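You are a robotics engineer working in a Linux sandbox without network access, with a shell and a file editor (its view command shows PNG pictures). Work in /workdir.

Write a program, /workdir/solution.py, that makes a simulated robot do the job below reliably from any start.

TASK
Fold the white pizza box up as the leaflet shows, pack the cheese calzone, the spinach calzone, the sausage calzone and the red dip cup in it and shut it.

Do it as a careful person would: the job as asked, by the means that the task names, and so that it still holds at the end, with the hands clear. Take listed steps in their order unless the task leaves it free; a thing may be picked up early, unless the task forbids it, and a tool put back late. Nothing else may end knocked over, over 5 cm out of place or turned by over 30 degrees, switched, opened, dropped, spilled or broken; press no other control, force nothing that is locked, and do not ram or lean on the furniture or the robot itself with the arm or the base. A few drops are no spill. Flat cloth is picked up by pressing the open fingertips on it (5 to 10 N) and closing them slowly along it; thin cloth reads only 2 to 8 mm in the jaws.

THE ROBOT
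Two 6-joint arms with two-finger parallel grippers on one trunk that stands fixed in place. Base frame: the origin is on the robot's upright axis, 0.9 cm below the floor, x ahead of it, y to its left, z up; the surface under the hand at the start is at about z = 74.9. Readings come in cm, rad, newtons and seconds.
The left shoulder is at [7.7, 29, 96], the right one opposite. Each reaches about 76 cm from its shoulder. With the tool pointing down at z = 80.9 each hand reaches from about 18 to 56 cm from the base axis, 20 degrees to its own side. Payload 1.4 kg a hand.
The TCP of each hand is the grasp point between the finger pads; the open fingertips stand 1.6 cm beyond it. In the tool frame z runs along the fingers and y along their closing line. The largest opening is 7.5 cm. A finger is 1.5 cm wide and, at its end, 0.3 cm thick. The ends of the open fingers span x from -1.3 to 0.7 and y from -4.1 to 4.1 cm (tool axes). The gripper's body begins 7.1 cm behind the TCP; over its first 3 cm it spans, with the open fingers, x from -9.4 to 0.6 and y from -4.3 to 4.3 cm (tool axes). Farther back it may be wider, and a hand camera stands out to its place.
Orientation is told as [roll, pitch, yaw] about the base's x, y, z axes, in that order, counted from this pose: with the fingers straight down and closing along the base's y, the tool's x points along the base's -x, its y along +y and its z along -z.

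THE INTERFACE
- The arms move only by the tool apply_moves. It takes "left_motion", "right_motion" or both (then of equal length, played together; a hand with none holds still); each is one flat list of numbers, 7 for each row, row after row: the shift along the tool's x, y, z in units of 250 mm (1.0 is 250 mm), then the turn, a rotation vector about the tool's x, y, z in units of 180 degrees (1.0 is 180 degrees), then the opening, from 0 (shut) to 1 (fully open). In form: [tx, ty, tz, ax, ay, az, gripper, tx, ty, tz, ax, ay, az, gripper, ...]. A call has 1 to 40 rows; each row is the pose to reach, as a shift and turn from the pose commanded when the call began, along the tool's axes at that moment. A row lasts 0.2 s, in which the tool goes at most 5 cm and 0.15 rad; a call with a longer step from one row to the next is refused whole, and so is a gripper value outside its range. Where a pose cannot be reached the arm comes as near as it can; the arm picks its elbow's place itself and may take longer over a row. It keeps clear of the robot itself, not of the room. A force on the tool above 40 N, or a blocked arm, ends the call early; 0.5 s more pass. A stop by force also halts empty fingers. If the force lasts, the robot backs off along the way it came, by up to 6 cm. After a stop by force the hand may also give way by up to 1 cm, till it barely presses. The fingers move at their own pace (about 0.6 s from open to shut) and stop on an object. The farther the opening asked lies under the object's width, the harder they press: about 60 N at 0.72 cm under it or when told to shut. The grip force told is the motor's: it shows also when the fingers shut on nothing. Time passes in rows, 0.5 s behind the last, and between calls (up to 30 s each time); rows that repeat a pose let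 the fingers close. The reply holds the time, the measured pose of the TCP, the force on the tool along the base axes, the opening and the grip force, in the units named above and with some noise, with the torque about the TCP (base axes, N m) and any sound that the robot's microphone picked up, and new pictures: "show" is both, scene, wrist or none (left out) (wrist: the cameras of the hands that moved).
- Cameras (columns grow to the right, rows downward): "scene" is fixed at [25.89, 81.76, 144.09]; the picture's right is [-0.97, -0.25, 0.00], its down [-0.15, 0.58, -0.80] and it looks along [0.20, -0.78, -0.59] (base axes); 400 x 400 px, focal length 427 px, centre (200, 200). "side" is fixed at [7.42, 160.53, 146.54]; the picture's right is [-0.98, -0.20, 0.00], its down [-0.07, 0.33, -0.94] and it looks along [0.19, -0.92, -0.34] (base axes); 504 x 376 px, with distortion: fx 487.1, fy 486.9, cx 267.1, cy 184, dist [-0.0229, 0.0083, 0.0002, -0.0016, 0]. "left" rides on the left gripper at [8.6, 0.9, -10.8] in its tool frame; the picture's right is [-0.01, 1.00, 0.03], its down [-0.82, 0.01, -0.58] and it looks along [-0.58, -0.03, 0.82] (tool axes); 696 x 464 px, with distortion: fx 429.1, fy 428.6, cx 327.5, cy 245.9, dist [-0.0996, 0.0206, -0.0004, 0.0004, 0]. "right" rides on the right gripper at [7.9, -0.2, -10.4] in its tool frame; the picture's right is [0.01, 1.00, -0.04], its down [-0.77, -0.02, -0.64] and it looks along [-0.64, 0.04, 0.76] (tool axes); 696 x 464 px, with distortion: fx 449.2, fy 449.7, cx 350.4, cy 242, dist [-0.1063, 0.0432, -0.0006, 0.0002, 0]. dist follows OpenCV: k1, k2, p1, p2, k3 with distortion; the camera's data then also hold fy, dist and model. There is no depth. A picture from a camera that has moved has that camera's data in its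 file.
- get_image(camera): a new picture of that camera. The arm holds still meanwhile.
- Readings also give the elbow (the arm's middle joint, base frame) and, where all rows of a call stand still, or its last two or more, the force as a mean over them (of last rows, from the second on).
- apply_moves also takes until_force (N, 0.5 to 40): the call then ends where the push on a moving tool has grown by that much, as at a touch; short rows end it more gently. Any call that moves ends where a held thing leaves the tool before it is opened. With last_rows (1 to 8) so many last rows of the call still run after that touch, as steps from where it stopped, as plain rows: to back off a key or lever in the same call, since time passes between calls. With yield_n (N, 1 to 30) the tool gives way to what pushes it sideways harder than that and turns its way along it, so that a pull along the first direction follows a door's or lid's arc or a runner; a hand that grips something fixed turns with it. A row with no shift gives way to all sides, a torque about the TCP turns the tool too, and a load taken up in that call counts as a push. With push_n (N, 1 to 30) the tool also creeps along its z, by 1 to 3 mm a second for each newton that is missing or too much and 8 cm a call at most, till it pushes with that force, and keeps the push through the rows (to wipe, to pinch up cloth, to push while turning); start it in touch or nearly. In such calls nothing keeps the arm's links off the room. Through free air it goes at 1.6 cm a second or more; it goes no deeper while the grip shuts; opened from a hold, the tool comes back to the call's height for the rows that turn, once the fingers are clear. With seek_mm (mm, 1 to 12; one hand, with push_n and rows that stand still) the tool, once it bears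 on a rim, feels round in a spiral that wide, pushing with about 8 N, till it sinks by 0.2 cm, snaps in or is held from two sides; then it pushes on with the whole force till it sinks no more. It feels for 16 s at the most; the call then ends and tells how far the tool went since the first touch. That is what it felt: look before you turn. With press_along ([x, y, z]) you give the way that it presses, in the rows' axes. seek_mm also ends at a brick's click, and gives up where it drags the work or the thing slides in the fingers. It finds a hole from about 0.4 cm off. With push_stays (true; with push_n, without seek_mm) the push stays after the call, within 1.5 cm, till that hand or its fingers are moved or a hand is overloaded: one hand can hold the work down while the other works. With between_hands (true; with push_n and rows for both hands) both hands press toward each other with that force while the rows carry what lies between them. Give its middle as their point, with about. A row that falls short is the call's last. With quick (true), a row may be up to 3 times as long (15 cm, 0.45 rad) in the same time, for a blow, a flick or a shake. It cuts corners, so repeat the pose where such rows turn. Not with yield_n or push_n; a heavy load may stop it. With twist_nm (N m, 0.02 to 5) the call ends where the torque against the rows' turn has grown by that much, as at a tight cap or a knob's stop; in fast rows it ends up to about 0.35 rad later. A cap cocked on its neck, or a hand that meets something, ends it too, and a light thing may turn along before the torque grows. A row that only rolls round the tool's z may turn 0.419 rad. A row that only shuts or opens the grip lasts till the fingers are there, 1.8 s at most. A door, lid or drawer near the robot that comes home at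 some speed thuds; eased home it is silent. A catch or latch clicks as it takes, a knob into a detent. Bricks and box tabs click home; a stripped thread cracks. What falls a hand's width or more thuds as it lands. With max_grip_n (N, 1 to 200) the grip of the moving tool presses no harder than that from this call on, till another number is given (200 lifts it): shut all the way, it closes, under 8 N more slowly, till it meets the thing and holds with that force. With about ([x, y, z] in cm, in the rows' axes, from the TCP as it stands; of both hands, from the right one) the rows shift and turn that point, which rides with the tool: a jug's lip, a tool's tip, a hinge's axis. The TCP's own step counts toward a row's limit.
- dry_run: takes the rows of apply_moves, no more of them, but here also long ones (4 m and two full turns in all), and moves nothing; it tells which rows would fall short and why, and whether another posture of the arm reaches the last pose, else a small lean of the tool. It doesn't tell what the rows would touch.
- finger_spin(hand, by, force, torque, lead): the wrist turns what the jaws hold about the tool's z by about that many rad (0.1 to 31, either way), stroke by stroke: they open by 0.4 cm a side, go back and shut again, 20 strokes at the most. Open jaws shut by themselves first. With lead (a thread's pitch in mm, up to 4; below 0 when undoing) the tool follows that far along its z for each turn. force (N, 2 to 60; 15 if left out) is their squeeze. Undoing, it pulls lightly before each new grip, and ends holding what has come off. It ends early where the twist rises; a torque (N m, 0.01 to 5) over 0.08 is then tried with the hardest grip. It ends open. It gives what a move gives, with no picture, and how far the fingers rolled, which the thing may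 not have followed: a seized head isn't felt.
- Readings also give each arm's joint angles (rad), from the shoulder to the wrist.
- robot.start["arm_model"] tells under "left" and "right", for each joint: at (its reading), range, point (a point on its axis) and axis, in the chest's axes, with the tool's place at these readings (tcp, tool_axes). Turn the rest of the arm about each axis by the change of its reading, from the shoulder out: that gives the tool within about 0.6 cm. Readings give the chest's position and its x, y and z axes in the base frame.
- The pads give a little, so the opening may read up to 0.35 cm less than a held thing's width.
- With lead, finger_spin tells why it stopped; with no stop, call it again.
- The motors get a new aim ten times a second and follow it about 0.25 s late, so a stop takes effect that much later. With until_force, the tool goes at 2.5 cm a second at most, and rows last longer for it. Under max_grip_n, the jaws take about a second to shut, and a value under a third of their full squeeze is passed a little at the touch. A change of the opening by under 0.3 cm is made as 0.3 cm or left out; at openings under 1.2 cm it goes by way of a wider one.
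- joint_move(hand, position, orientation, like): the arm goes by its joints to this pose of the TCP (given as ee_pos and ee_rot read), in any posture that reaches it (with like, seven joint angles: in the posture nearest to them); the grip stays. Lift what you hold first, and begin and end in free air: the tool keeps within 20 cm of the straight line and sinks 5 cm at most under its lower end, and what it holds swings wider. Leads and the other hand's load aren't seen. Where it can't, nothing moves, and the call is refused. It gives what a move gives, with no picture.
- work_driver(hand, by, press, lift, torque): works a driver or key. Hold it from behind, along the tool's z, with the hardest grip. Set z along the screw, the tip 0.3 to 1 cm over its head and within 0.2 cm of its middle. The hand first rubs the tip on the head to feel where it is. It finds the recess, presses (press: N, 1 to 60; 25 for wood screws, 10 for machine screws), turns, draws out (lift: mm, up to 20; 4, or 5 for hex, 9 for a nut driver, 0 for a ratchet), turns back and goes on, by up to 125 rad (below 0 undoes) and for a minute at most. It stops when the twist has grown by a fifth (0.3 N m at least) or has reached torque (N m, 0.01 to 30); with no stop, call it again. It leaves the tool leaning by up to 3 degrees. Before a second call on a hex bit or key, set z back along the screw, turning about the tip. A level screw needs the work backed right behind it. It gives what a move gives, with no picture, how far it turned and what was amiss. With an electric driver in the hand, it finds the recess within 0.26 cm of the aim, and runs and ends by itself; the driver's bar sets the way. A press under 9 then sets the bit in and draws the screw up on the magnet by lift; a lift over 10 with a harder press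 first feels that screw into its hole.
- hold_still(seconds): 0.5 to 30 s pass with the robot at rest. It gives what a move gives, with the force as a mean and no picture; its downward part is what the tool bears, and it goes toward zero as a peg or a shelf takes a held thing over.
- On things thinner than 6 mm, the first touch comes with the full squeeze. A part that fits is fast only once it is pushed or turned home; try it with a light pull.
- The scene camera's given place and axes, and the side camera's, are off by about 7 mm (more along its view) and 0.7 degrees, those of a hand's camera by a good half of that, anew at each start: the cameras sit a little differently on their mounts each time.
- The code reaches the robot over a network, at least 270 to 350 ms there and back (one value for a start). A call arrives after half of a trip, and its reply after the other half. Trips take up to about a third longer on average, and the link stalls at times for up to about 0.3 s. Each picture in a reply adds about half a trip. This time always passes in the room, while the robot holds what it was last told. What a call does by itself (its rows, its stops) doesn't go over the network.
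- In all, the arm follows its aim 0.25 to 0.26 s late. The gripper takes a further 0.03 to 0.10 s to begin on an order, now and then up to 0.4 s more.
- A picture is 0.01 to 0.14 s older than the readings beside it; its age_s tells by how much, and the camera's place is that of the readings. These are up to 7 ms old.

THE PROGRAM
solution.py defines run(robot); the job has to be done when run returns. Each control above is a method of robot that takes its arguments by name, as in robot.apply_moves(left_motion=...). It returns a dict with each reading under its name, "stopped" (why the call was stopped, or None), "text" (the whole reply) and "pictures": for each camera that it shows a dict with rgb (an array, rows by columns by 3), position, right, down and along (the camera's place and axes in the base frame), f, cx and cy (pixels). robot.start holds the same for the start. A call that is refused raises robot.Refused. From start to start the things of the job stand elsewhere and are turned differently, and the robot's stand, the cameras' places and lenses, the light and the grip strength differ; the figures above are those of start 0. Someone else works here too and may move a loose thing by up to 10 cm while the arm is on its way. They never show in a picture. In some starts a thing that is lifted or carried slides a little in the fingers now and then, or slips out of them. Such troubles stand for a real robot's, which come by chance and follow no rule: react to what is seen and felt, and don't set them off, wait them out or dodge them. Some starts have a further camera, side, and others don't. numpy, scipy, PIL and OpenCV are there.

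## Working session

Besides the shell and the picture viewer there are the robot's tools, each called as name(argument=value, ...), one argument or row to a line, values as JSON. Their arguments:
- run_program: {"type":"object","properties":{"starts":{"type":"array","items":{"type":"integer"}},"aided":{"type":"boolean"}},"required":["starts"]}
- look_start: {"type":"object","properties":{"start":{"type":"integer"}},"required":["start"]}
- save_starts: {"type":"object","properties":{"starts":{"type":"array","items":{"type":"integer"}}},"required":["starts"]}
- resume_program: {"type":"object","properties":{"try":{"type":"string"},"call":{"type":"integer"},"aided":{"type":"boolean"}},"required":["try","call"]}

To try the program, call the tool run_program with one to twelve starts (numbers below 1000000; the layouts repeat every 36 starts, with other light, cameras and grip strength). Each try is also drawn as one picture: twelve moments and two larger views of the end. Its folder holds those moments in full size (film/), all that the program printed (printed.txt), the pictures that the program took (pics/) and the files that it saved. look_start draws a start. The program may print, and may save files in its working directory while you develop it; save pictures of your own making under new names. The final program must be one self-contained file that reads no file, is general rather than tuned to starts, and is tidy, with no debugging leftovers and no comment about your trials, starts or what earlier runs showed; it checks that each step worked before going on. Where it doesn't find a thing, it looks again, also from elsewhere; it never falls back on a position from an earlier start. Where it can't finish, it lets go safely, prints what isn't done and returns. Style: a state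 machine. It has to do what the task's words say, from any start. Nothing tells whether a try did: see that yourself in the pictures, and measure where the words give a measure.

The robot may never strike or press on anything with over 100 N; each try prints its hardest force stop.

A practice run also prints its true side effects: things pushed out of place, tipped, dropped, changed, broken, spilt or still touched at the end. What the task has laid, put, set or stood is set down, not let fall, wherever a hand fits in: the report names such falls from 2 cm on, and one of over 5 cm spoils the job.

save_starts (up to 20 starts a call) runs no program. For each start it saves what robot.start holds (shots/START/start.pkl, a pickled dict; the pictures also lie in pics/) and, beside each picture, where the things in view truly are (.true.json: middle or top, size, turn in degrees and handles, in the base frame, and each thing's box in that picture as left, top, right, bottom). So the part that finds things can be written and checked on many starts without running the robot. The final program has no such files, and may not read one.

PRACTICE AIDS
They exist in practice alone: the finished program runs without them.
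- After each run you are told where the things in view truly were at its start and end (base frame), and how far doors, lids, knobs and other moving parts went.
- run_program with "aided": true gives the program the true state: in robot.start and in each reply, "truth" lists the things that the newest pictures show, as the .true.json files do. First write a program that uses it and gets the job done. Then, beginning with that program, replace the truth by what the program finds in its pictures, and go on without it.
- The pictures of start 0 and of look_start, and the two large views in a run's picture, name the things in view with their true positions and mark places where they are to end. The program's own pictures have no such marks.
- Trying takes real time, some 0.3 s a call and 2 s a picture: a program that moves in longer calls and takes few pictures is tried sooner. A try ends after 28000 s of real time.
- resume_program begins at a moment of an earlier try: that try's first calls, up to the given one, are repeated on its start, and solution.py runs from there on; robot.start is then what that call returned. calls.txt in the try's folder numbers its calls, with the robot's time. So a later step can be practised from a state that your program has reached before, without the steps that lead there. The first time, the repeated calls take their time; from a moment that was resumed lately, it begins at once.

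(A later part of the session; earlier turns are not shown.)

```bash
cd /workdir && cat dev/arm.py && cat dev/dev.py && cat dev/x3.py && cat mk
```

```text
class Fault(Exception):
    """A step did not go as planned."""


class Arm:
    """Moves one arm. Poses are true ones; the motors' friction and the reading's error are allowed for."""

    DEAD = np.array([0.0055, 0.0055, 0.0035, 0.018, 0.017, 0.013])
    SAG = np.array([0, 0.004, 0.0025, 0.001, 0, 0])
    STIFF = np.array([80.0, 80, 80, 15, 10, 10])
    # How far (cm) the fingertips stay behind their reading for each newton that they push with.
    GIVE = 0.045

    def __init__(self, cell, name):
        self.cell, self.name = cell, name
        self.chain = Chain(name, cell.robot.start["arm_model"][name])
        self.err = Errors(self.chain)
        self.offset = np.eye(4)
        self.trim = np.zeros((2, 6))
        self.burden = np.zeros((0, 4))
        self.update(cell.robot.start)
        self.grip = self.width / 7.5
        self.restart()

    def restart(self):
        self.cmd, self.goal, self.cancelled = self.read.copy(), self.q.copy(), None
        self.way, self.load = np.zeros(6), np.zeros(6)

    def resync(self):
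        """In free air, commands the present pose outright, as it is not sure where a failed move left the command."""
        T = self.read
        self.cell.call("joint_move", hand=self.name, position=T[:3, 3].tolist(), orientation=rpy_of(T).tolist(),
                       like=self.chain.reading(self.q).tolist())
        self.restart()
        self.cmd = T

    def cancel(self):
        """A stop cancels the commands of both arms; the aim of a push is kept in mind."""
        self.cancelled, self.cmd = self.cmd if self.load.any() else None, self.read.copy()

    def resumed(self, count):
        """A motion of so many rows that takes a cancelled push up again."""
        if self.cancelled is None:
            return {}
        return self.motion([between(self.cmd, self.cancelled, min((k + 1) / 4, 1)) for k in range(count)], [self.grip] * count)

    def accept(self):
        """Takes the place where the arm has got to as its goal."""
        self.goal = self.q.copy()

    def update(self, reply):
        if self.name + "_ee_pos" in reply:
            self.read = pose_of(reply[self.name + "_ee_pos"], reply[self.name + "_ee_rot"])
            self.q = self.chain.ik(self.read)[0]
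            self.width = reply[self.name + "_grip_width"]
            self.squeeze = reply[self.name + "_gripper_force"]
            self.force = np.array(reply[self.name + "_contact_force"])

    @property
    def other(self):
        return self.cell.arms["left" if self.name == "right" else "right"]

    def pose(self):
        return self.err.true(self.read) @ self.offset

    def target(self):
        return self.err.true(self.chain.fk(self.goal)) @ self.offset

    def reading(self, T):
        """What is read when the tool truly stands at T."""
        return self.err.read(T @ inv(self.offset))

    def solve(self, readings):
        """Joint angles for poses as they are read."""
        Q, room = self.chain.ik(readings)
        if room.min() < min(self.chain.ik(self.read)[1], 0) - 0.06:
            raise Fault(f"{self.name} arm: the pose is out of its range")
        return np.clip(Q, self.chain.low + 0.02, self.chain.high - 0.02)

    def spheres(self):
        return arm_spheres(self.chain, self.chain.ik(self.pose())[0], self.width)

    def aims(self, Q, push=(0, 0, 0), spot=TIP):
        """Poses to command for these joint angles, so that the tool's spot pushes with that force."""
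        out, before = [], self.load
        for k, q in enumerate(Q):
            way = np.clip(self.way + (q - self.goal) / 0.003, -1, 1)
            full = np.r_[push, cross(self.chain.fk(q)[:3, :3] @ spot, push)]
            load = before + (full - before) * min(1, (k + 1) / min(len(Q), 3))
            # The motors take up their friction over several rows, or the force read jumps.
            n = int(np.abs(way - self.way)[:3].max() / (0.6 if np.linalg.norm(push) > 10 else 1.1)) + 1
            for t in np.arange(1, n + 1) / n:
                p, w, f = (a + t * (b - a) for a, b in ((self.goal, q), (self.way, way), (self.load, load)))
                J = self.chain.jacobian(p)
                friction = w * (self.DEAD + 0.00055 * np.abs(J[2])) + ((1 - w) * self.trim[0] + (1 + w) * self.trim[1]) / 2
                out.append(self.chain.fk(p + friction - self.SAG + J.T @ f / 100 / self.STIFF))
            self.goal, self.way, self.load = q, way, load
        return out

    def join(self, aims):
        """Fills in aims where a step would be too long for one row."""
        out = []
        for A, B in zip([self.cmd] + aims, aims):
            d, a = apart(A, B)
            n = int(max(d / 4.8, a / 0.145)) + 1
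            out += [between(A, B, (i + 1) / n) for i in range(n)]
        return out

    def motion(self, aims, grips):
        """The rows through these aims, which from now on count as commanded."""
        rows = [(*D[:3, 3] / 25, *rotvec(D[:3, :3]) / np.pi, grip) for D, grip in zip(inv(self.cmd) @ aims, grips)]
        self.cmd, self.grip, self.cancelled = aims[-1], rows[-1][-1], None
        return {self.name + "_motion": np.ravel(rows).tolist()}

    def send(self, aims, width=None, hold=1, loose=False, **options):
        """Plays the aims. The opening goes to width (cm), or through a list of widths.

        A loose move goes on where the fingers lose what is between them.
        """
        hold = hold if self.other.cancelled is None else max(hold, 4 - len(aims))
        aims = self.join(aims + [aims[-1] if aims else self.cmd] * hold)
        grips = np.atleast_1d(self.grip if width is None else np.divide(width, 7.5))
        grips = np.interp(np.arange(len(aims)), np.linspace(0, max(len(aims) - hold - 1, 1), len(grips)), grips)
        show = options.pop("show", "none")
        for k in range(0, len(aims), 40):
            passed = [self.cmd] + aims[k:k + 40]
            reply = self.cell.call("apply_moves", **self.motion(passed[1:], grips[k:]), **self.other.resumed(len(passed) - 1),
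                                   show=show if k + 40 >= len(aims) else "none", **options)
            if reply["stopped"]:
                self.cancel()
                self.other.cancel()
                if "held thing left" in reply["stopped"] and (loose or self.other.name + " hand" in reply["stopped"]):
                    done = min(k + int(re.search(r"row (\d+)", reply["stopped"])[1]), len(aims) - 1)
                    return self.send(aims[done:], grips[done:] * 7.5, 0, loose, show=show)
                self.restart()
                raise Fault(f"{self.name} arm: {reply['stopped']}")
            short = re.search(r"out of reach.*row (\d+): (.*?); short by ([\d.]+)", reply["text"])
            if short:
                A, B = passed[int(short[1]) - 1:][:2]
                self.cmd = between(B, A, min(1, float(short[3]) / (apart(A, B)[0] + 1e-6)))
                self.accept()
                raise Fault(f"{self.name} arm: {short[2]}")
        return reply

    def line(self, poses, step=1.5, turn=0.1, push=(0, 0, 0), spot=TIP, **options):
        """Straight lines through the poses."""
        path, A = [], self.chain.fk(self.goal)
        for T in np.reshape(poses, (-1, 4, 4)):
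            B = self.reading(T)
            d, a = apart(A, B)
            n = int(max(d / step, a / turn) - 1e-6) + 1
            path += [between(A, B, (i + 1) / n) for i in range(n)]
            A = B
        return self.send(self.aims(self.solve(np.array(path)), push, spot), **options)

    def through(self, poses, push, spots, widths=None, **options):
        """Goes on from where it has got to through close poses, each with its own spot and opening."""
        self.accept()
        aims, openings = [], [self.grip * 7.5]
        for k, (T, spot) in enumerate(zip(poses, spots)):
            more = self.aims([self.solve(self.reading(T))], push, spot)
            aims += more
            openings += openings[-1:] * (len(more) - 1) + [widths[k] if widths else openings[-1]]
        return self.send(aims, openings[1:], loose=True, **options)

    def nudge(self, way, step=1.5, **options):
        """A straight move from where the hand has got to."""
        self.accept()
        return self.line(shift(*way) @ self.pose(), step, **options)

    def bear(self, push, spot=TIP, rows=3, **options):
        """Pushes, where the hand has got to, with this force."""
        self.accept()
        return self.send(self.aims([self.goal] * rows, push, spot), loose=True, **options)

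    def rise(self, height, aside=(0, 0, 0), **options):
        """Ends any push and lifts the hand, toward the shoulder as far as its reach demands."""
        self.accept()
        T = self.pose()
        home = unit((self.chain.base - T[:3, 3]) * (1, 1, 0))
        ends = [shift(*(height * Z + aside + back * home)) @ T for back in (0, 1, 2, -1, 4, -3)]
        end = max(ends, key=lambda E: min(self.chain.ik(self.reading(E))[1], 0))
        return self.line([T] * (1 + self.load.any()) + [end], loose=True, **options)

    def jaws(self, width, rows=3, **options):
        return self.send([], width, rows, **options)

    def slack(self):
        """The aim that takes the strain off the joints, so that the hand does not creep on."""
        self.goal, self.way, self.load = self.q.copy(), np.zeros(6), np.zeros(6)
        return self.chain.fk(self.goal - self.SAG)

    def adapt(self, rate):
        """Learns each joint's friction, in the way that it last went, from how far it stayed short."""
        short = np.clip(self.goal - self.q, -0.02, 0.02) * (np.abs(self.way) > 0.9)
        self.trim[(self.way > 0).astype(int), range(6)] += rate * short

    def settle(self, within=0.15, tries=3):
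        """In free air, takes out what the arm has stayed short of its goal."""
        for _ in range(tries):
            d, a = apart(self.read, self.chain.fk(self.goal))
            if d < within and a < 0.025:
                break
            self.adapt(0.7)
            short = self.goal - self.q
            self.way = np.where(np.abs(short) > 0.003, np.sign(short), self.way)
            self.send(self.aims([self.goal]))

    def go(self, T, width=None, **options):
        """Goes to a pose through free air."""
        end = self.solve(self.reading(T))
        gap = self.cell.gauge(self, max(self.width, width or 0))
        self.trim *= 0.5
        Q = [q for a, b in self.route(self.goal, end, gap) for q in self.steps(a, b, 3.4, 0.115)]
        return self.send(self.aims(self.lowered(Q, gap) if len(self.burden) else Q), width, **options)

    def lowered(self, Q, gap):
        """The path, brought as far down as there is room, so that what the hand carries has no long way to fall."""
        T, down = self.chain.fk(np.array(Q)), np.eye(4) - shift(*Z)
        height, drop = lowest(moved(T, self.burden)) - self.cell.table, np.zeros(len(Q))
        for _ in range(30):
            trial = np.clip(height - 3, 0, drop + 0.5)
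            q, room = self.chain.ik(T + trial[:, None, None] * down)
            drop = np.where((room > 0.03) & (gap(q) > 2), trial, drop)
        run = np.cumsum(np.r_[0, np.linalg.norm(np.diff(T[:, :2, 3], axis=0), axis=1) + 0.3])
        eased = (height - drop - 0.7 * np.abs(run - run[:, None])).max(1)
        return self.chain.ik(T + np.maximum(height - eased, 0)[:, None, None] * down)[0]

    def steps(self, a, b, step, turn):
        T = self.chain.fk(np.linspace(a, b, 5))
        d, w = np.max([apart(A, B) for A, B in zip(T, T[1:])], 0) * 4
        return np.linspace(a, b, int(max(d / step, w / turn)) + 2)[1:]

    def route(self, start, end, gap):
        """Legs in joint space that keep clear of everything; the ends may lie closer than the rest."""
        ends = [(self.chain.fk(q), min(gap(q) - 0.3, 2.5)) for q in (start, end)]

        def clear(a, b):
            Q = self.steps(a, b, 1.5, 0.08)
            P = self.chain.fk(Q)[:, :3, 3]
            need = np.min([g + 0.2 * np.linalg.norm(P - T[:3, 3], axis=1) for T, g in ends], 0)
            return (gap(Q) > np.minimum(need, 2.5)).all()

        def raised(q, T):
            ways = [T @ shift(0, 0, -back) for back in (0, 4)]
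            Q, room = self.chain.ik(np.array([shift(0, 0, up) @ A for up in (5, 10) for A in ways]))
            return [p for p in Q[room > 0.05] if clear(q, p)]

        if clear(start, end):
            return [(start, end)]
        trees = [[[q]] + [[q, p] for p in raised(q, T)] for q, (T, _) in zip((start, end), ends)]
        for a in trees[0]:
            for b in trees[1]:
                if clear(a[-1], b[-1]):
                    return list(zip(a + b[::-1], (a + b[::-1])[1:]))
        rng = np.random.default_rng(0)
        for k in range(1500):
            target = np.clip(start + (end - start) * rng.random() + rng.normal(0, 0.6, 6),
                             self.chain.low + 0.1, self.chain.high - 0.1)
            joined = []
            for tree in trees[::1 if k % 2 else -1]:
                near = min(tree, key=lambda p: np.linalg.norm(p[-1] - target))
                if not joined:
                    target = near[-1] + (target - near[-1]) * min(1, 0.7 / np.linalg.norm(target - near[-1]))
                if self.chain.ik(self.chain.fk(target))[1] < 0.05 or not clear(near[-1], target):
                    break
                tree.append(near + [target])
                joined.append(tree)
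            if len(joined) == 2:
                nodes, legs = trees[0][-1] + trees[1][-1][-2::-1], []
                while len(nodes) > 1:
                    far = next(j for j in range(len(nodes) - 1, 0, -1) if j == 1 or clear(nodes[0], nodes[j]))
                    legs.append((nodes[0], nodes[far]))
                    nodes = nodes[far:]
                return legs
        raise Fault(f"{self.name} arm: no free way")
# ---- development only ----
import pickle as _pk, time as _time, sys as _sys, base64 as _b64, zlib as _zl
TRUE = {'right side': 'side+', 'left side': 'side-', 'front wall': 'front', 'wall top': 'rim', 'inner wall': 'inner', 'back wall': 'back', 'lid': 'lid', 'lid flap': 'flap',
        'right lid wing': 'wing+', 'left lid wing': 'wing-', 'right front ear': 'front ear+', 'left front ear': 'front ear-', 'right back ear': 'back ear+', 'left back ear': 'back ear-'}
MOCK = False; ECHO = False; STOP = globals().get('STOP'); BLOB = globals().get('BLOB'); MAXFAULT = globals().get('MAXFAULT', 6)
def short(n): return n.replace('front ear', 'fe').replace('back ear', 'be').replace('side', 's').replace('wing', 'w')
def fmt(k): return ','.join(f'{v:g}' for v in k)


class Logged:
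    def __init__(s, robot):
        s._r = robot; s.start = robot.start; s.Refused = robot.Refused; s.log = []; s.n = 0; s.lines = []; s.tru = dict.fromkeys(PANELS, 0.0); s.food = {}; s.b = None; s.peak = {}
        s._add('start', {}, robot.start)
    def _add(s, name, kw, o):
        d = {k: v for k, v in o.items() if k not in ('pictures',)}; d['pictures'] = {}
        for c, p in (o.get('pictures') or {}).items():
            if not MOCK: p = dict(p); p['png'] = cv2.imencode('.png', p.pop('rgb')[:, :, ::-1])[1]; d['pictures'][c] = p
        f = _sys._getframe(2); names = []
        while f and f.f_code.co_name != 'visit': names.append(f.f_code.co_name); f = f.f_back
        s.log.append(dict(n=s.n, call=name, kw=kw, out=d, tag='<'.join(n for n in names if n not in ('call', 'send', 'advance', 'perform', 'g', 'wrapped'))[:60]))
        T = {t['name']: t for t in o.get('truth', [])}
        for k, v in TRUE.items():
            if 'white pizza box ' + k in T: s.tru[v] = T['white pizza box ' + k]['now']; s.peak[v] = max(s.peak.get(v, 0), s.tru[v])
        s.food.update({n: t for n, t in T.items() if 'calzone' in n or 'dip cup' in n}); s.b = T.get('white pizza box', s.b)
        if o.get('heard'): s.say('  heard', o['heard'])
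    def say(s, *a):
        s.lines.append(f'[{s.n}] ' + ' '.join(map(str, a)))
        if ECHO: print(s.lines[-1], flush=True)
    def __getattr__(s, name):
        f = getattr(s._r, name)
        def g(**kw):
            o = f(**kw); s.n += 1; s._add(name, kw, o); return o
        return g


def patch(cls, name):
    def deco(g):
        f = getattr(cls, name)
        def wrapped(*a, **k): return g(f, *a, **k)
        setattr(cls, name, wrapped)
    return deco


def who(c): return f'{c.arm.name[0]}({fmt(c.key)})' if c else ''


@patch(Step, 'perform')
def g(f, s, plan):
    R.peak = {}; R.notes = []; n0 = R.n
    try: f(s, plan)
    finally:
        c = s.cell; names = family('front') + ['side+', 'side-', 'front ear+', 'front ear-'] if isinstance(s, Roll) else family('back') + ['back ear+', 'back ear-'] if s.name == 'lid' else family(s.name)[:2] + [PANELS[s.name][0]] * ('ear' in s.name or s.name == 'inner')
        R.say(f'{n0}', type(s).__name__, short(s.name), who(plan.work), who(plan.help), f'v{plan.score:.2f}', *R.notes, f'^{R.peak.get(s.name, 0):.0f}', *[f'{short(n)}={R.tru[n]:.0f}({c.ang[n]:.0f})' for n in names],
              f'| {c.B[0, 3]:.1f} {c.B[1, 3]:.1f} {yaw_of(c.B) / DEG % 360:.0f}', *([f"e{R.b['centre'][0] - c.B[0, 3]:.1f},{R.b['centre'][1] - c.B[1, 3]:.1f},{wrap(R.b['yaw'] * DEG - yaw_of(c.B)) / DEG:.0f}"] if R.b and not MOCK else []))


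@patch(Fold, 'swing')
def g(f, s, *a, **k):
    n = R.n; r = f(s, *a, **k); R.notes.append(f'sw{r:.0f}/{R.n - n}'); return r


@patch(Sweep, 'feel_crease')
def g(f, s, *a):
    r = f(s, *a); R.notes.append('m' + fmt((s.C[:3, :3].T @ r)[::2].round(1))); return r


@patch(Carry, 'pick')
def g(f, s, arm, grasp):
    r = f(s, arm, grasp); R.notes.append(f'w{arm.width} d{(r - grasp)[:3, 3].round(1)}'); return r


@patch(Carry, 'perform')
def g(f, s):
    R.notes = []; n0 = R.n; p = s.food.place
    try: f(s)
    finally:
        T = s.targets[s.choice.key[-1]][1]; t = min(R.food.values(), key=lambda t: np.linalg.norm(s.food.place - t['centre'][:2]), default=None)
        R.say(n0, 'Carry', s.food.kind, p.round(), who(s.choice), f'v{s.score:.2f} to {T[:2, 3].round(1)}{yaw_of(T) / DEG:.0f}', *R.notes, 'seen', apply(inv(s.cell.B), np.r_[s.food.place, 0])[:2].round(1), f'{s.food.doubt:.1f}',
              *(['true', apply(inv(level(*R.b['centre'][:2], R.b['yaw'], R.b['centre'][2])), t['centre']).round(1), t['tilt']] if t and not MOCK else []))


@patch(Rake, 'perform')
def g(f, s):
    n0 = R.n; p = s.food.place; nm = min(R.food, key=lambda n: np.linalg.norm(p - R.food[n]['centre'][:2]), default=None); t0 = R.food.get(nm)
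    try: f(s)
    finally:
        t = R.food.get(nm)
        R.say(n0, 'Rake', nm and nm[:3], p.round(), who(s.choice), f'v{s.choice.score:.2f}', *(['true', np.round(t0['centre'][:2]), t0['yaw'], np.round(t['centre'][:2]), t['yaw']] if t and not MOCK else []))


@patch(Belief, 'study')
def g(f, s, shot):
    r = f(s, shot)
    if r[1] < 0 and s is J.cell.box: R.say('  disagrees', shot.camera, round(r[0]))
    return r


CASES = []; CHEAT = globals().get('CHEAT')
@patch(Cell, 'inspect')
def g(f, c, shots, names):
    if not MOCK:
        S = [{**{k: v for k, v in s.__dict__.items() if k not in ('rgb', 'grey', 'light', 'warmth')}, 'png': cv2.imencode('.png', s.rgb[:, :, ::-1])[1], 'hidden': cv2.imencode('.png', s.hidden.astype(np.uint8))[1]} for s in shots]
        CASES.append(dict(n=R.n, step=type(J.step).__name__, names=list(names), shots=S, tru=dict(R.tru), b=R.b, box=copy.deepcopy({k: v for k, v in c.box.__dict__.items() if k != 'errors'}),
                          weights={n: e.weights.copy() for n, e in c.box.errors.items()}, food=[dict(x.__dict__) for x in c.food], edges=c.edges, tfood=copy.deepcopy(R.food), leaflet=c.leaflet))
    try: f(c, shots, names)
    finally:
        bad = [n for n, a in c.ang.items() if abs(a - R.tru[n]) > (18 if n in ('rim', 'inner') else 8)] if R.b and not MOCK else []
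        if bad: R.say('  MISREAD', *[f'{short(n)}={R.tru[n]:.0f}({c.ang[n]:.0f})' for n in bad])
        if bad and CHEAT: c.box.assume(LATCHED if R.tru['rim'] > 65 and R.tru['front'] > 80 else {n: R.tru[n] for n in family('front')} if c.box.latched else {}); c.box.assume({n: R.tru[n] for n in bad if not (c.box.latched and n in LATCHED)})


def dumps(j):
    c = j.cell; d = {k: v for k, v in c.__dict__.items() if k not in ('robot', 'arms', 'box', 'fresh', 'food', 'tried')}
    K = {k: v for k, v in c.box.__dict__.items() if k != 'errors'}; K['P'] = np.linalg.cholesky(K['P'] + 1e-9 * np.eye(len(K['P']))).astype(np.float32)
    return _zl.compress(_pk.dumps(({n: {k: v for k, v in a.__dict__.items() if k not in ('cell', 'chain', 'err')} for n, a in c.arms.items()}, {n: e.weights for n, e in c.box.errors.items()}, K, d,
                                   [f.__dict__ for f in c.food], {k: v for k, v in c.tried.items() if isinstance(k, tuple)}, j.state.name, j.stage.name, R.n)))


def loads(j, blob):
    c = j.cell; A, E, K, d, F, tried, state, stage, R.n = _pk.loads(_zl.decompress(blob)); c.__dict__.update(d); L = K['P'].astype(float); K['P'] = L @ L.T; c.box.__dict__.update(K)
    for n in A: c.arms[n].__dict__.update(A[n])
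    for n in E: c.box.errors[n].weights = E[n]
    c.food = [Food.__new__(Food) for _ in F]
    for f, v in zip(c.food, F): f.toll = 0.12; f.__dict__.update(v)
    c.tried.update(tried); j.state, j.stage, j.first = State[state], State[stage], []


@patch(Job, 'visit')
def g(f, j, state):
    if not MOCK: R.log[-1]['state'] = dumps(j)
    if state.name == STOP or j.visits[State.RECOVER] >= MAXFAULT: return State.DONE
    t = _time.process_time(); nxt = f(j, state); c = j.cell
    if nxt is State.RECOVER: R.say('FAULT', state.name, j.trouble[:110])
    elif state in (State.SURVEY, State.RECOVER, State.FIND_FOOD, State.CHECK):
        R.say(state.name, f'{c.B[:3, 3].round(1)} {yaw_of(c.B) / DEG % 360:.0f}', R.b and (R.b['centre'], R.b['yaw']), f'inland {c.edges and c.inland(c.B[:3, 3]).round(1)}', *[f'{x.kind[:2]}{x.place.round()}' for x in c.food],
              *([a.offset[:3, 3].round(1) for a in c.arms.values()] if state is State.SURVEY else [f'{short(n)}={R.tru[n]:.0f}({a:.0f})' for n, a in c.ang.items() if abs(a - R.tru[n]) > 8 or state is State.CHECK and n in ('lid', 'back')] * (not MOCK)))
    if _time.process_time() - t > 25: R.say('  slow', round(_time.process_time() - t))
    return nxt


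def run(robot):
    import traceback
    global R, J
    R = Logged(robot); t = _time.process_time(); J = None
    try:
        J = Job(R)
        if BLOB and robot.start['clock'] > 0: loads(J, _b64.b64decode(BLOB[min(BLOB, key=lambda t: abs(t - robot.start['clock']))]))
        globals().get('main', Job.run)(J)
    except Exception:
        R.say('ERROR', *[l + '\n' for l in traceback.format_exc().split('\n') if l.strip(' ~^')][-9:])
    R.say('END', J and J.stage.name, 'faults', J and J.visits[State.RECOVER], 'cpu', round(_time.process_time() - t))
    if not MOCK: _pk.dump(R.log, open('log.pkl', 'wb')); _pk.dump((robot.start['arm_model'], CASES), open('cases.pkl', 'wb')); open('notes.txt', 'w').write('\n'.join(R.lines) + '\n'); print(R.lines[-1])
MAXFAULT = 3
Job.VISITS.update({State.SIDES: 14, State.EARS: 14, State.FRONT: 6, State.FLAPS: 14, State.PACK: 10, State.SHUT: 6, State.CHECK: 2})
CHEAT = True
#!/bin/bash
# ./mk [extra dev modules]   or   ./mk final
cd /workdir; M="head kin cam box solid see things arm cell plan folds lid pack job"
if [ "$1" != final ]; then M="$M $@ dev"; fi
python3 - $M <<'P'
import sys
open('solution.py','w').write('\n\n\n'.join(open(f'dev/{m}.py').read().strip('\n') for m in sys.argv[1:])+'\n')
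P
python3 -m py_compile solution.py
```

```bash
cd /workdir && cat dev/pack.py
```

```text
# Places in the box (x, y, turn). At each, the inner finger comes down beside the end of the one before it.
SLOTS = [(-3.1, -5.0, 0), (5.1, -3.1, 90), (3.1, 5.5, 180), (-5.1, 3.3, 270)]


@functools.cache
def grasps(kind):
    """Poses of the hand in the frame of a piece of food, with their costs."""
    if kind == "cup":
        choices = itertools.product(range(0, 360, 20), [0], range(-45, 41, 5), (0, -5, 5), [0])
    else:
        choices = itertools.product((0, 180), (0, -7, 7, -14, 14), range(-45, 41, 5), (0, -5, 5), (0, -1.2, 1.2))
    out, hand = {}, hand_spheres(7.5)
    for turn, skew, tilt, cant, along in choices:
        R = rz((turn + skew) * DEG) @ rot(X * cant * DEG) @ rot(Y * tilt * DEG) @ DOWN
        low = hand[:, :3] @ R[2] - hand[:, 3]
        if low[hand[:, 2] < -2.5].min() > low.min() + 0.4 and not (skew and along):
            T = frame(R, (along - 0.9 * R[0, 2], -0.9 * R[1, 2], 0.3 - low.min()))
            out[turn, skew, tilt, cant, along] = T, 0.012 * abs(skew) + 0.004 * abs(tilt) + 0.05 * abs(cant) + 0.1 * abs(along)
    return out


def slot_of(cell, food):
    """The nearest place in the box, and how far off it the food lies."""
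    off = np.linalg.norm(np.array(SLOTS)[:, :2] - food.within(cell.B), axis=1)
    return off.argmin(), off.min()


def packed(cell, food):
    """Whether a piece of food lies in the box, clear of where the lid's wings and flap come down."""
    S = moved(inv(cell.B), food.spheres(0))
    return (np.abs(S[:, :2] - (0, 0.3)).max(1) + S[:, 3]).max() < 9.9


def slot_targets(cell, food):
    """The free places in the box, as (cost, pose in the box frame)."""
    taken = {slot_of(cell, f)[0] for f in cell.food if f is not food and cell.in_box(f)}
    if food.kind == "cup":
        return [(0, level(*slot, CARD / 2) @ level(-2, 0, turn))
                for k, slot in enumerate(SLOTS) if k not in taken for turn in range(0, 360, 30)]
    return [((0.1 + 0.15 * flipped) * ((k + 1) % 4 not in taken), level(*slot, CARD / 2) @ level(0, 0, 180 * flipped))
            for k, slot in enumerate(SLOTS) if k not in taken for flipped in (0, 1)]


def relay_targets(cell, cost):
    """Places on the open lid and on the base, where food can be taken up again with another grasp or by the other hand."""
    free = [21, 25] * (not any(map(cell.on_lid, cell.food))) + [3] * (not any(map(cell.on_blank, cell.food)))
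    return [(cost + 0.001 * abs(turn % 180 - 90), level(0, y, turn, CARD / 2)) for y in free for turn in range(0, 360, 30)]


def awkward(cell, P):
    """The cost of food lying at these places, too far from the shoulders or too near them."""
    reach = np.min([np.linalg.norm(P - arm.chain.base[:2], axis=-1) for arm in cell.arms.values()], 0)
    return 0.03 * np.maximum(np.abs(reach - 37) - 7, 0) + 0.04 * np.maximum(29 - P[..., 0], 0)


def aside_targets(cell, food, station):
    """Free places on the table, out of the way of the box as it goes to a station and is worked on there."""
    swept = moved(np.array([between(cell.B, station, t) for t in (0, 0.5, 1)]), outline_spheres({})).reshape(-1, 4)
    others = np.vstack([f.spheres(cell.table) for f in cell.food if f is not food] + [swept[:1]])
    poses = np.array([level(x, y, turn, cell.table) for x in range(24, 64, 3) for y in range(-51, 61, 3)
                      for turn in range(0, 180, 30) if np.hypot(*food.place - (x, y)) < 45])
    S = moved(poses, BODY[food.kind][::2])
    on_blank = Blocks(list(box_blocks(station, {}).values()) + list(box_blocks(cell.B, {}).values())).gap(S)
    free = np.min([on_blank - 2.2, gap_between(S, swept) - 2, gap_between(S, others) - 2.5,
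                   Blocks([cell.leaflet]).gap(S) - 8, cell.inland(S[..., :3]).min(1) - 3], 0)
    cost = 0.04 * np.maximum(8 - on_blank, 0) + awkward(cell, poses[:, :2, 3])
    cost += 0.002 * np.linalg.norm(poses[:, :2, 3] - food.place, axis=1)
    return [(cost[k], inv(cell.B) @ poses[k] @ level(0, 0, turn))
            for k in [k for k in np.argsort(cost) if free[k] > 0][:90] for turn in (0, 180)]


class Carry:
    """Takes a piece of food to the best of some targets, each given as (cost, pose in the box frame)."""

    LOOK = shift(3, 0, -9)
    changes = ()

    def __init__(self, cell, food, targets):
        self.cell, self.food, self.targets = cell, food, targets
        self.tried = cell.tried[food]
        self.score, self.ease, self.choice = -9.0, -9.0, None
        self.plan()

    def plan(self):
        cell, table = self.cell.without(self.food), grasps(self.food.kind)
        source = inv(cell.B) @ self.food.pose(cell.table)
        picks = Ways(table, lambda *key: table[key][1],
                     lambda *key: [source @ T for T in (table[key][0] @ self.LOOK, table[key][0], above(table[key][0], 8))],
                     7.5, margin=-0.5 if cell.in_box(self.food) else 0.3)
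        for arm in cell.arms.values():
            found = {pick.key: pick for pick in picks.rank(cell, arm, cell.B, self.tried) if not pick.blockers}
            self.ease = max([self.ease] + [pick.score for pick in found.values()])
            found = dict(itertools.islice(found.items(), len(self.targets) and 2000 // len(self.targets) + 1))
            puts = found and Ways([(*key, n) for key in found for n in range(len(self.targets))],
                                  lambda *key: 1 - found[key[:-1]].score + self.targets[key[-1]][0],
                                  lambda *key: [above(self.targets[key[-1]][1], z) @ table[key[:-1]][0] for z in (8, 0)],
                                  6, margin=-1).rank(cell, arm, cell.B)
            if puts and puts[0].score > self.score:
                self.score, self.choice = puts[0].score, puts[0]

    def perform(self):
        cell, food, arm = self.cell, self.food, self.choice.arm
        cell.park(arm.other)
        grasp, expected = grasps(food.kind)[self.choice.key[:-1]][0], food.pose(cell.table)
        arm.go(expected @ grasp @ self.LOOK, 7.5, show="wrist")
        food.doubt += 1
        cell.watch()
        if food.kind == "cup":
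            food.yaw = yaw_of(expected)
        distance, angle = apart(food.pose(cell.table), expected)
        if food in cell.food and distance < 2 and angle < 0.2:
            self.tried.append((arm.name, self.choice.key[:-1]))
            self.bring(arm, self.pick(arm, grasp))

    def bring(self, arm, held):
        """Sets the food down at its target or, if the box is no longer there, where it came from."""
        cell, target = self.cell, self.targets[self.choice.key[-1]][1]
        arm.go(cell.B @ above(target, 8) @ held, show="wrist")
        try:
            cell.confirm_box()
        except Fault:
            arm.go(self.food.pose(cell.table + 8) @ held)
            self.put(arm, held, self.food.pose(cell.table + CARD))
            raise
        self.put(arm, held, cell.B @ target)

    def pick(self, arm, grasp):
        """Takes the food low down with a light grip; gives the hand's pose in the food's frame."""
        cell, food = self.cell, self.food
        T = food.pose(cell.table) @ grasp
        arm.line(above(T, 3.2))
        arm.settle(0.2)
        arm.line(above(T, 0.3), step=0.8)
        arm.settle(0.2)
        touch_down(arm, T, TIP)
        floor = lowest(moved(arm.pose(), finger_spheres(7.5))) + 0.1
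        # The hand keeps a height best when it comes to it from above.
        T = food.pose(floor) @ grasp
        arm.line([above(T, 2), T], step=0.8)
        for _ in range(2):
            high = (arm.pose() - T)[2, 3]
            if high > 0.15:
                arm.line(above(arm.target(), -high))
        arm.send([arm.slack()], 0, 10, max_grip_n=4)
        self.feel(arm)
        held = inv(food.pose(floor)) @ arm.pose()
        held[:2, 3] += held[:2, 1] * ((grasp - held)[:2, 3] @ held[:2, 1])
        cell.food.remove(food)
        arm.burden = moved(inv(held), BODY[food.kind])
        arm.line(above(T, 7.5 if cell.on_blank(food) else 3), step=0.8)
        self.feel(arm)
        return held

    def feel(self, arm):
        if not 3.2 < arm.width < 6.3:
            raise Fault(f"the {self.food.kind} is not between the fingers")

    def put(self, arm, held, target):
        cell, food = self.cell, self.food
        arm.line(above(target, np.clip((arm.target() - target @ held)[2, 3] - 0.8, 2, 6.8)) @ held)
        arm.settle(0.4)
        arm.line(target @ held, step=0.8)
        arm.settle(0.3, 2)
        self.feel(arm)
        arm.jaws(min(7.5, arm.width + 1.2), max_grip_n=200, loose=True)
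        food.put(arm.pose() @ inv(held))
        cell.food.append(food)
        arm.burden = arm.burden[:0]
        self.tried.clear()
        arm.rise(9, show="wrist")
        cell.study()
        cell.watch()
        if food.doubt > 0.6:
            cell.watch(view(cell, arm, target[:3, 3], 30))


def strokes(cell, food):
    """The best of the free ways to slide a piece of food, as {(direction, length): cost}."""
    blocks, out = Blocks([cell.leaflet] + cell.without(food).things()), {}
    for turn, length in itertools.product(range(0, 360, 20), (6, 11, 17)):
        path = food.spheres(cell.table) + np.linspace(0, length, 7)[:, None, None] * np.r_[rz(turn * DEG) @ X, 0]
        gap = np.minimum(blocks.gap(path), cell.inland(path[..., :3]).min(1) - 3)
        gain = awkward(cell, food.place) - awkward(cell, path[-1, :, :2].mean(0))
        if gain > -0.05 and (gap[1:] > min(gap[0] - 0.2, 2)).all():
            out[turn, length] = 0.05 * max(6 - gap[-1], 0) + 0.016 * length - 2 * gain
    return dict(sorted(out.items(), key=lambda item: item[1])[:12])


class Rake:
    """Slides a piece of food that lies where it cannot be grasped, with the shut fingers set down behind it."""

    STANCES = stances((0, 15, 30, 42, 51, 58), 30)
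    changes = ()

    def __init__(self, cell, food):
        self.cell, self.food, self.tried = cell, food, cell.tried["Rake", "food"]
        costs, body = strokes(cell, food), food.spheres(0) - (*food.place, 0, 0)
        along = {turn: rz(turn * DEG) @ X for turn, _ in costs}
        rear = {turn: (body[:, 3] - body[:, :3] @ a)[np.abs(body[:, :3] @ cross(Z, a)) < 1.5].max() for turn, a in along.items()}
        # A stroke is made with the tips trailing; the flatter the fingers lie, the more they may rest on the food.
        keys = [(turn, length, behind, *stance) for turn, length in costs for stance, R in self.STANCES.items()
                for behind, flat in ((1.5, -0.1), (0.3, 0.6), (-0.8, 0.7)) if -R[:, 2] @ along[turn] > flat]

        def poses(turn, length, behind, *stance):
            R, a = self.STANCES[stance], along[turn]
            height = max(0, 2 + (behind + 1.3) * R[2, 2] / max(-R[:, 2] @ a, 0.05))
            T = inv(cell.B) @ placed(R, (*food.place, cell.table + height) - (rear[turn] + behind) * a)
            return [shift(*(s * a + z * Z) @ cell.B[:3, :3]) @ T for s, z in ((0, 4), (0, 0), (length + 1, 0), (length, 6))]

        ways = keys and Ways(keys, lambda turn, length, behind, *_: costs[turn, length] + 0.25 * (1.5 - behind), poses, 0, margin=0.3)
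        choices = [c for arm in cell.arms.values() if ways for c in ways.rank(cell.without(food), arm, cell.B, self.tried)]
        self.choice = max((c for c in choices if not c.blockers), key=lambda c: c.score, default=None)

    def perform(self):
        cell, food, arm = self.cell, self.food, self.choice.arm
        (turn, length), start = self.choice.key[:2], np.r_[food.place, cell.table]
        along, (hover, low) = rz(turn * DEG) @ X, cell.B @ self.choice.poses[:2]
        food.doubt += 1
        cell.watch(view(cell, arm, start, 32))
        if food not in cell.food or np.linalg.norm(food.place - start[:2]) > 1:
            return
        self.tried.append((arm.name, self.choice.key))
        cell.park(arm.other)
        arm.go(hover, 0)
        arm.settle(0.3)
        arm.line(low, step=0.8)
        arm.bear(-2.5 * Z)
        arm.nudge((length + 1) * along, 0.8, push=2 * along - 2 * Z, loose=True)
        arm.rise(6, -along)
        food.put(shift(*length * along) @ food.pose(0))
        cell.watch(view(cell, arm, start + 0.6 * length * along, 38))
```

```bash
cd /workdir && cat dev/plan.py
```

```text
Choice = collections.namedtuple("Choice", "score arm key poses spheres blockers")
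Plan = collections.namedtuple("Plan", "score work help")
NO_PLAN = Plan(-9.0, None, None)
# Where the weight of the blank acts, in the box frame.
WEIGHT = np.array([0.0, 8.5, 0.0])


def stances(tilts, step):
    """Orientations of the hand, by (tilt, direction of the tilt, turn about the fingers)."""
    return {(t, a, s): rot(rz(a * DEG) @ Y * t * DEG) @ rz(s * DEG) @ DOWN
            for t in tilts for a in range(0, 360, step if t else 360) for s in range(0, 360, step)}


STANCES = stances((0, 15, 30, 42), 45)


def upright(fore, flip):
    """Tool orientation in a crease's frame: closing across the crease, leaning along it."""
    return aim((0, 0, 0), (0, np.tan(fore * DEG), -1), (0, flip, 0))[:3, :3]


def corner(R, y=0.0):
    """The lower corner of a fingertip, in the tool frame."""
    return np.array([0.6 if R[2, 0] < 0 else -0.6, y, 1.55])


def placed(R, place, y=0.0):
    return frame(R, place - R @ corner(R, y))


def leaning(fore, flip, roll, place, finger=0.0):
    """Pose, in a crease's frame, with the fingertip that stands so far outward at a place; and that fingertip."""
    U = upright(fore, flip)
    R, y = bent(roll)[:3, :3] @ U, np.sign(U[0, 1]) * finger
    return placed(R, np.asarray(place, float), y), corner(R, y)


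class Ways:
    """The ways in which a hand can do something: for each key a cost and the poses passed, at these openings."""

    def __init__(self, keys, cost, poses, widths, touching=(), margin=1.0):
        self.keys = list(keys)
        self.cost = np.array([cost(*key) for key in self.keys], float)
        self.poses = np.array([poses(*key) for key in self.keys])
        self.widths, self.touching, self.margin = np.array(widths, float), touching, margin
        self.marks = []

    def resting(self, point, cost):
        """Adds a cost that depends on how far inside the table's edges a point of each way lies."""
        self.marks.append((np.array([point(*key) for key in self.keys]), cost))
        return self

    def rank(self, cell, arm, B, tried=()):
        """The choices that this arm has with the box at B, the best first. What was tried before counts less."""
        cost = self.cost + sum(more(cell.inland(apply(B, points))) for points, more in self.marks)
        for name, key in tried:
            cost = cost + 0.25 * (name == arm.name) * np.mean(np.array(self.keys) == np.array(key), 1) ** 2
        P = B @ self.poses
        Q = arm.chain.ik(P)[0]
        room = arm.chain.ik(arm.err.roughly_read(P, Q))[1].min(1)
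        smooth = np.abs(np.diff(Q, axis=1)).max((1, 2), initial=0) < 2
        ease = np.minimum(room / 0.35, 1)
        fit = np.nonzero(smooth & (room > 0.06) & (ease - cost > -0.4))[0]
        if not len(fit):
            return []
        S = arm_spheres(arm.chain, Q[fit], self.widths)
        bulk, sparse, S = S[:, :, BULK], S[:, :, SPARSE], S.reshape(len(fit), -1, 4)
        blocks = Blocks(cell.fixed() + [b for n, b in box_blocks(B, cell.ang).items()
                                        if n not in self.touching and b[0][2, 2] < 0.999])
        free = np.minimum((blocks.gap(bulk) - self.margin) / 2, (lowest(bulk) - cell.table - 0.6) / 1.2).min(1)
        low = S[..., 2] - S[..., 3] < cell.table + 4
        hit = np.zeros((len(fit), len(cell.food)), bool)
        for k, food in enumerate(cell.food):
            hit[np.nonzero(low)[0][gap_between(S[low][:, None], food.spheres(cell.table)) < self.margin], k] = True
        score = np.minimum(ease[fit], free) - cost[fit] - 2 * hit @ [food.toll for food in cell.food]
        return [Choice(score[k], arm, self.keys[fit[k]], self.poses[fit[k]], sparse[k],
                       list(itertools.compress(cell.food, hit[k]))) for k in np.argsort(-score) if free[k] > 0]

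    def best(self, cell, *arms):
        choices = [choice for arm in arms for choice in self.rank(cell, arm, cell.B)[:1]]
        return max(choices, key=lambda choice: choice.score, default=None)


@functools.cache
def holds(*ys):
    """The ways to hold the blank down with shut fingers."""
    return Ways([(x, y, *stance) for x in (-6, 0, 6) for y in ys for stance in STANCES],
                lambda x, y, tilt, *_: 0.004 * tilt,
                lambda x, y, *stance: [placed(STANCES[stance], np.array([x, y, z])) for z in (CARD / 2, 6)],
                0).resting(lambda x, y, *_: (x, y, 0), lambda inland: 9 * (inland < 2))


def view(cell, arm, point, distance, width=0.0, slant=np.zeros(3)):
    """A picture of a point from about this far above, slanting either way along a direction as far as the arm can."""
    mount = cell.mounts[arm.name]
    sight = unit(mount[:3, :3] @ (0, -0.22 if width else -0.28, 1))

    def cost(*stance):
        return 0.6 * min(np.linalg.norm(STANCES[stance] @ sight + unit(Z + s * slant)) for s in (1, -1))

    def poses(*stance):
        R = STANCES[stance]
        return [inv(cell.B) @ frame(R, point - R @ (mount[:3, 3] + distance * sight))]

    choice = Ways(STANCES, cost, poses, width, margin=2).best(cell, arm)
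    if not choice:
        return []
    cell.park(arm.other)
    arm.go(cell.B @ choice.poses[0], width, show="wrist")
    return cell.fresh


def press(arm, T, force):
    """Lowers the fingertips to the pose T and presses them down."""
    arm.line([above(T, 1), T, above(T, -0.4)], step=1.2)
    arm.bear(-force * Z)


class Step:
    """A piece of work on the box, by one hand (ways) and perhaps with the help of the other (helps)."""

    ways = helps = swept = None
    STATION = (40.5, 15, 177)

    def __init__(self, cell, name):
        self.cell, self.name, self.C, self.changes = cell, name, crease(name, cell.ang), [name]
        self.tried = cell.tried[type(self).__name__, name]

    @property
    def H(self):
        """The frame of the crease, in the base frame."""
        return self.cell.B @ self.C

    def mismatch(self, key, places):
        """The cost of the helping hand being at these places while the other works in this way."""
        return 0.0

    def plan(self, B, least=-1.0):
        """The best plan with the box at B, if its score is over the least."""
        best = NO_PLAN
        for arm in self.cell.arms.values():
            works = [w for w in self.ways.rank(self.cell, arm, B, self.tried)[:60] if w.score > max(least, best.score)]
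            if works and not self.helps:
                best = Plan(works[0].score, works[0], None)
            helps = [h for h in self.helps.rank(self.cell, arm.other, B) if not h.blockers] if works and self.helps else []
            if not helps:
                continue
            scores = np.array([h.score for h in helps])
            places, spheres = np.array([h.poses[0, :3, 3] for h in helps]), np.array([h.spheres[0] for h in helps])
            if self.swept:
                scores -= 9 * (self.swept.gap(moved(inv(B), spheres)) < 1.5)
            for work in works:
                both = np.minimum(scores, work.score) - self.mismatch(work.key, places)
                fit = np.nonzero(both > max(least, best.score + 0.02))[0]
                if len(fit):
                    gap = gap_between(spheres[fit], work.spheres.reshape(-1, 4))
                    both = np.where(gap > 4, np.minimum(both[fit], (gap - 4) / 4), -9)
                    k = (both + 0.001 * np.minimum(gap, 20)).argmax()
                    best = max(best, Plan(both[k], work, helps[fit[k]]), key=lambda plan: plan.score)
        return best

    def perform(self, plan):
        cell, arm = self.cell, plan.work.arm
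        self.tried.append((arm.name, plan.work.key))
        cell.park(arm if plan.help else arm.other)
        if plan.help:
            self.hold(plan.help)
        self.work(arm, plan.work.key, plan)
        if plan.help:
            arm.other.rise(7)
        cell.box.loosen(0.6, 1.5)
        self.review(arm)

    def review(self, arm):
        """Finds out from two pictures how far the work has got."""
        cell = self.cell
        T, low, high = box_blocks(cell.B, cell.ang)[self.name]
        point = apply(T, (low + high) / 2)
        point += 3 * unit(cell.B[:3, 3] - point)
        shots = [shot for slant in (0, 0.7) for shot in view(cell, arm, point, 36, slant=slant * self.H[:3, 0])
                 or view(cell, arm.other, point, 36, slant=slant * self.H[:3, 0])]
        cell.inspect(shots, self.changes)
        cell.watch(shots)

    def hold(self, choice):
        """The helping hand presses the blank down."""
        self.approach(choice.arm, choice.poses[1], 0)
        press(choice.arm, self.cell.B @ choice.poses[0], 20)
        self.cell.box.loosen(0.3, 0.5)

    def approach(self, arm, pose, width):
        """Goes to a pose over the box and checks there that it has not moved."""
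        arm.go(self.cell.B @ pose, width, show="wrist")
        self.cell.confirm_box()


def handles(cell):
    return [n for n in ("side+", "side-") if cell.ang[n] > 55]


class Move(Step):
    """Slides the box toward a place by one of its raised sides. The grip also stands a leaning side upright."""

    def __init__(self, cell, side, target):
        super().__init__(cell, side)
        self.way = way = inv(cell.B) @ target

        def poses(tilt, flip, u, share):
            grip = self.C @ bent(-3) @ leaning(tilt * flip, flip, 0, (0, u, 2.5))[0]
            return [above(between(np.eye(4), way, t * share), z) @ grip for t, z in ((0, 6), (0, 0), (0.5, 0), (1, 0), (1, 6))]

        self.ways = Ways(itertools.product(range(-40, 21, 10), (1, -1), (0, -3, 3), (1, 0.5)),
                         lambda tilt, flip, u, share: 0.005 * abs(tilt) + 0.02 * abs(u) + 1.2 * (1 - share),
                         poses, 4.5, PANELS)

    def work(self, arm, key, plan):
        cell, (hover, grip) = self.cell, plan.work.poses[:2]
        self.approach(arm, hover, 5)
        arm.line(cell.B @ grip, step=1)
        arm.settle(0.4)
        arm.jaws(0, 6, max_grip_n=35)
        if arm.width < 0.08:
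            raise Fault("the side is not between the fingers")
        start, end = cell.B, between(cell.B, cell.B @ self.way, key[3])
        if apart(start, end)[0] > 0.1 or apart(start, end)[1] > 0.01:
            arm.line([above(between(start, end, t), 0.7) @ grip for t in np.linspace(0, 1, 6)] + [end @ grip], 1, 0.04)
        cell.shift_box(end)
        arm.jaws(4, max_grip_n=200)
        arm.rise(7)
        self.tried.clear()


class Drag(Step):
    """Slides the blank toward a place, without turning it, by the fingertips pressed on it."""

    def __init__(self, cell, target):
        super().__init__(cell, "back")
        self.changes = []
        way = apply(inv(cell.B) @ target, WEIGHT) - WEIGHT
        self.along = unit(way + 1e-6)
        self.way = way + 0.8 * self.along

        def cost(x, y, tilt, turn):
            arm = (x, y, 0) - WEIGHT
            return 0.06 * abs(cross(arm, self.along)[2]) - 0.01 * min(arm @ self.along, 0) + 0.004 * abs(tilt)

        def poses(x, y, tilt, turn):
            return [placed(rz(turn * DEG) @ rot(Y * tilt * DEG) @ DOWN, (x, y, z) + t * self.way)
                    for t, z in ((0, 6), (0, CARD / 2), (1, CARD / 2), (1, 6))]

        self.ways = Ways(itertools.product((0, -5, 5), (-2, 3, 8, 13, 19), range(-30, 31, 15), range(0, 360, 45)),
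                         cost, poses, 7.5)
        for t in (0, 1):
            self.ways.resting(lambda x, y, *_: (x, y, 0) + t * self.way, lambda inland: 9 * (inland < 5))

    def work(self, arm, key, plan):
        cell = self.cell
        self.approach(arm, plan.work.poses[0], 7.5)
        press(arm, cell.B @ plan.work.poses[1], 14)
        start, R = arm.pose(), cell.B[:3, :3]
        arm.nudge(R @ self.way, 0.8, push=R @ self.along * 6 - 14 * Z, loose=True)
        cell.shift_box(shift(*(arm.pose() - start)[:3, 3] * (1, 1, 0) - R @ self.along * 0.8) @ cell.B)
        arm.rise(8)


def outline_spheres(angles):
    """Small spheres along the edges of all panels, in the box frame."""
    rims = {n: np.r_[rim_points(PANELS[n][3], 2.5)[0], PANELS[n][3]] for n in PANELS}
    P = np.vstack([apply(T, np.c_[rims[n], np.zeros(len(rims[n]))]) for n, T in unfold(angles).items()])
    return np.c_[P, np.full(len(P), 0.1)]


def stations(cell, ideal, effort):
    """Poses at which the box could be worked on, as (cost, pose, food in the way), the cheapest first."""
    s = -np.sign(cell.B[0, 0])
    x, y, yaw = ideal[0], s * ideal[1], 90 + s * (ideal[2] - 90)

    def price(B):
        return 0.012 * np.hypot(B[0, 3] - x, B[1, 3] - y) + 0.006 * abs(wrap(yaw_of(B) - yaw * DEG)) / DEG

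    yield price(cell.B), cell.B, []
    outline = outline_spheres(cell.ang)
    fixed, loose = Blocks(cell.fixed()), [f for f in cell.food if not cell.in_box(f)]
    turns = {k: yaw + 8 * k for k in range(-5, 6)} if handles(cell) else {0: yaw_of(cell.B) / DEG}
    grid = [level(x + 2.5 * i, y + 3 * j, turns[k], cell.B[2, 3])
            for i, j, k in itertools.product(range(-4, 7), range(-5, 6), turns)
            if max(abs(i), abs(j), abs(k)) < 2 or (i + j + k) % 2 == 0]
    for B in sorted(grid, key=price):
        if cell.inland(apply(B, [WEIGHT, (0, 0, 0)])).min() < 6:
            continue
        swept = moved(np.array([between(cell.B, B, t) for t in np.linspace(0, 1, 9)]), outline)
        gaps = [fixed.gap(swept) - 1] + [gap_between(swept, f.spheres(cell.table)) for f in loose]
        close = [(gap[1:] < min(1.5, gap[0] - 0.2)).any() for gap in gaps]
        if not close[0]:
            yield price(B) + effort, B, list(itertools.compress(loose, close[1:]))


def best_station(cell, step, plan, effort):
    """Where to do a step that has this plan where the box is, if moving costs that effort; and what food is in the way."""
    best, budget = (-np.inf, None, None), 60
    for cost, B, blockers in stations(cell, step.STATION, effort):
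        if 0.6 - cost < best[0] or budget == 0:
            break
        cost += sum(food.toll for food in blockers)
        if 0.6 - cost > best[0]:
            there = plan if B is cell.B else step.plan(B, max(best[0] + cost, -1))
            budget -= best[0] > -np.inf
            if there.work and min(there.score, 0.6) - cost > best[0]:
                best = (min(there.score, 0.6) - cost, B, blockers + there.work.blockers)
    if best[1] is None:
        raise Fault(f"the {step.name} is out of reach")
    return best[1:]
```

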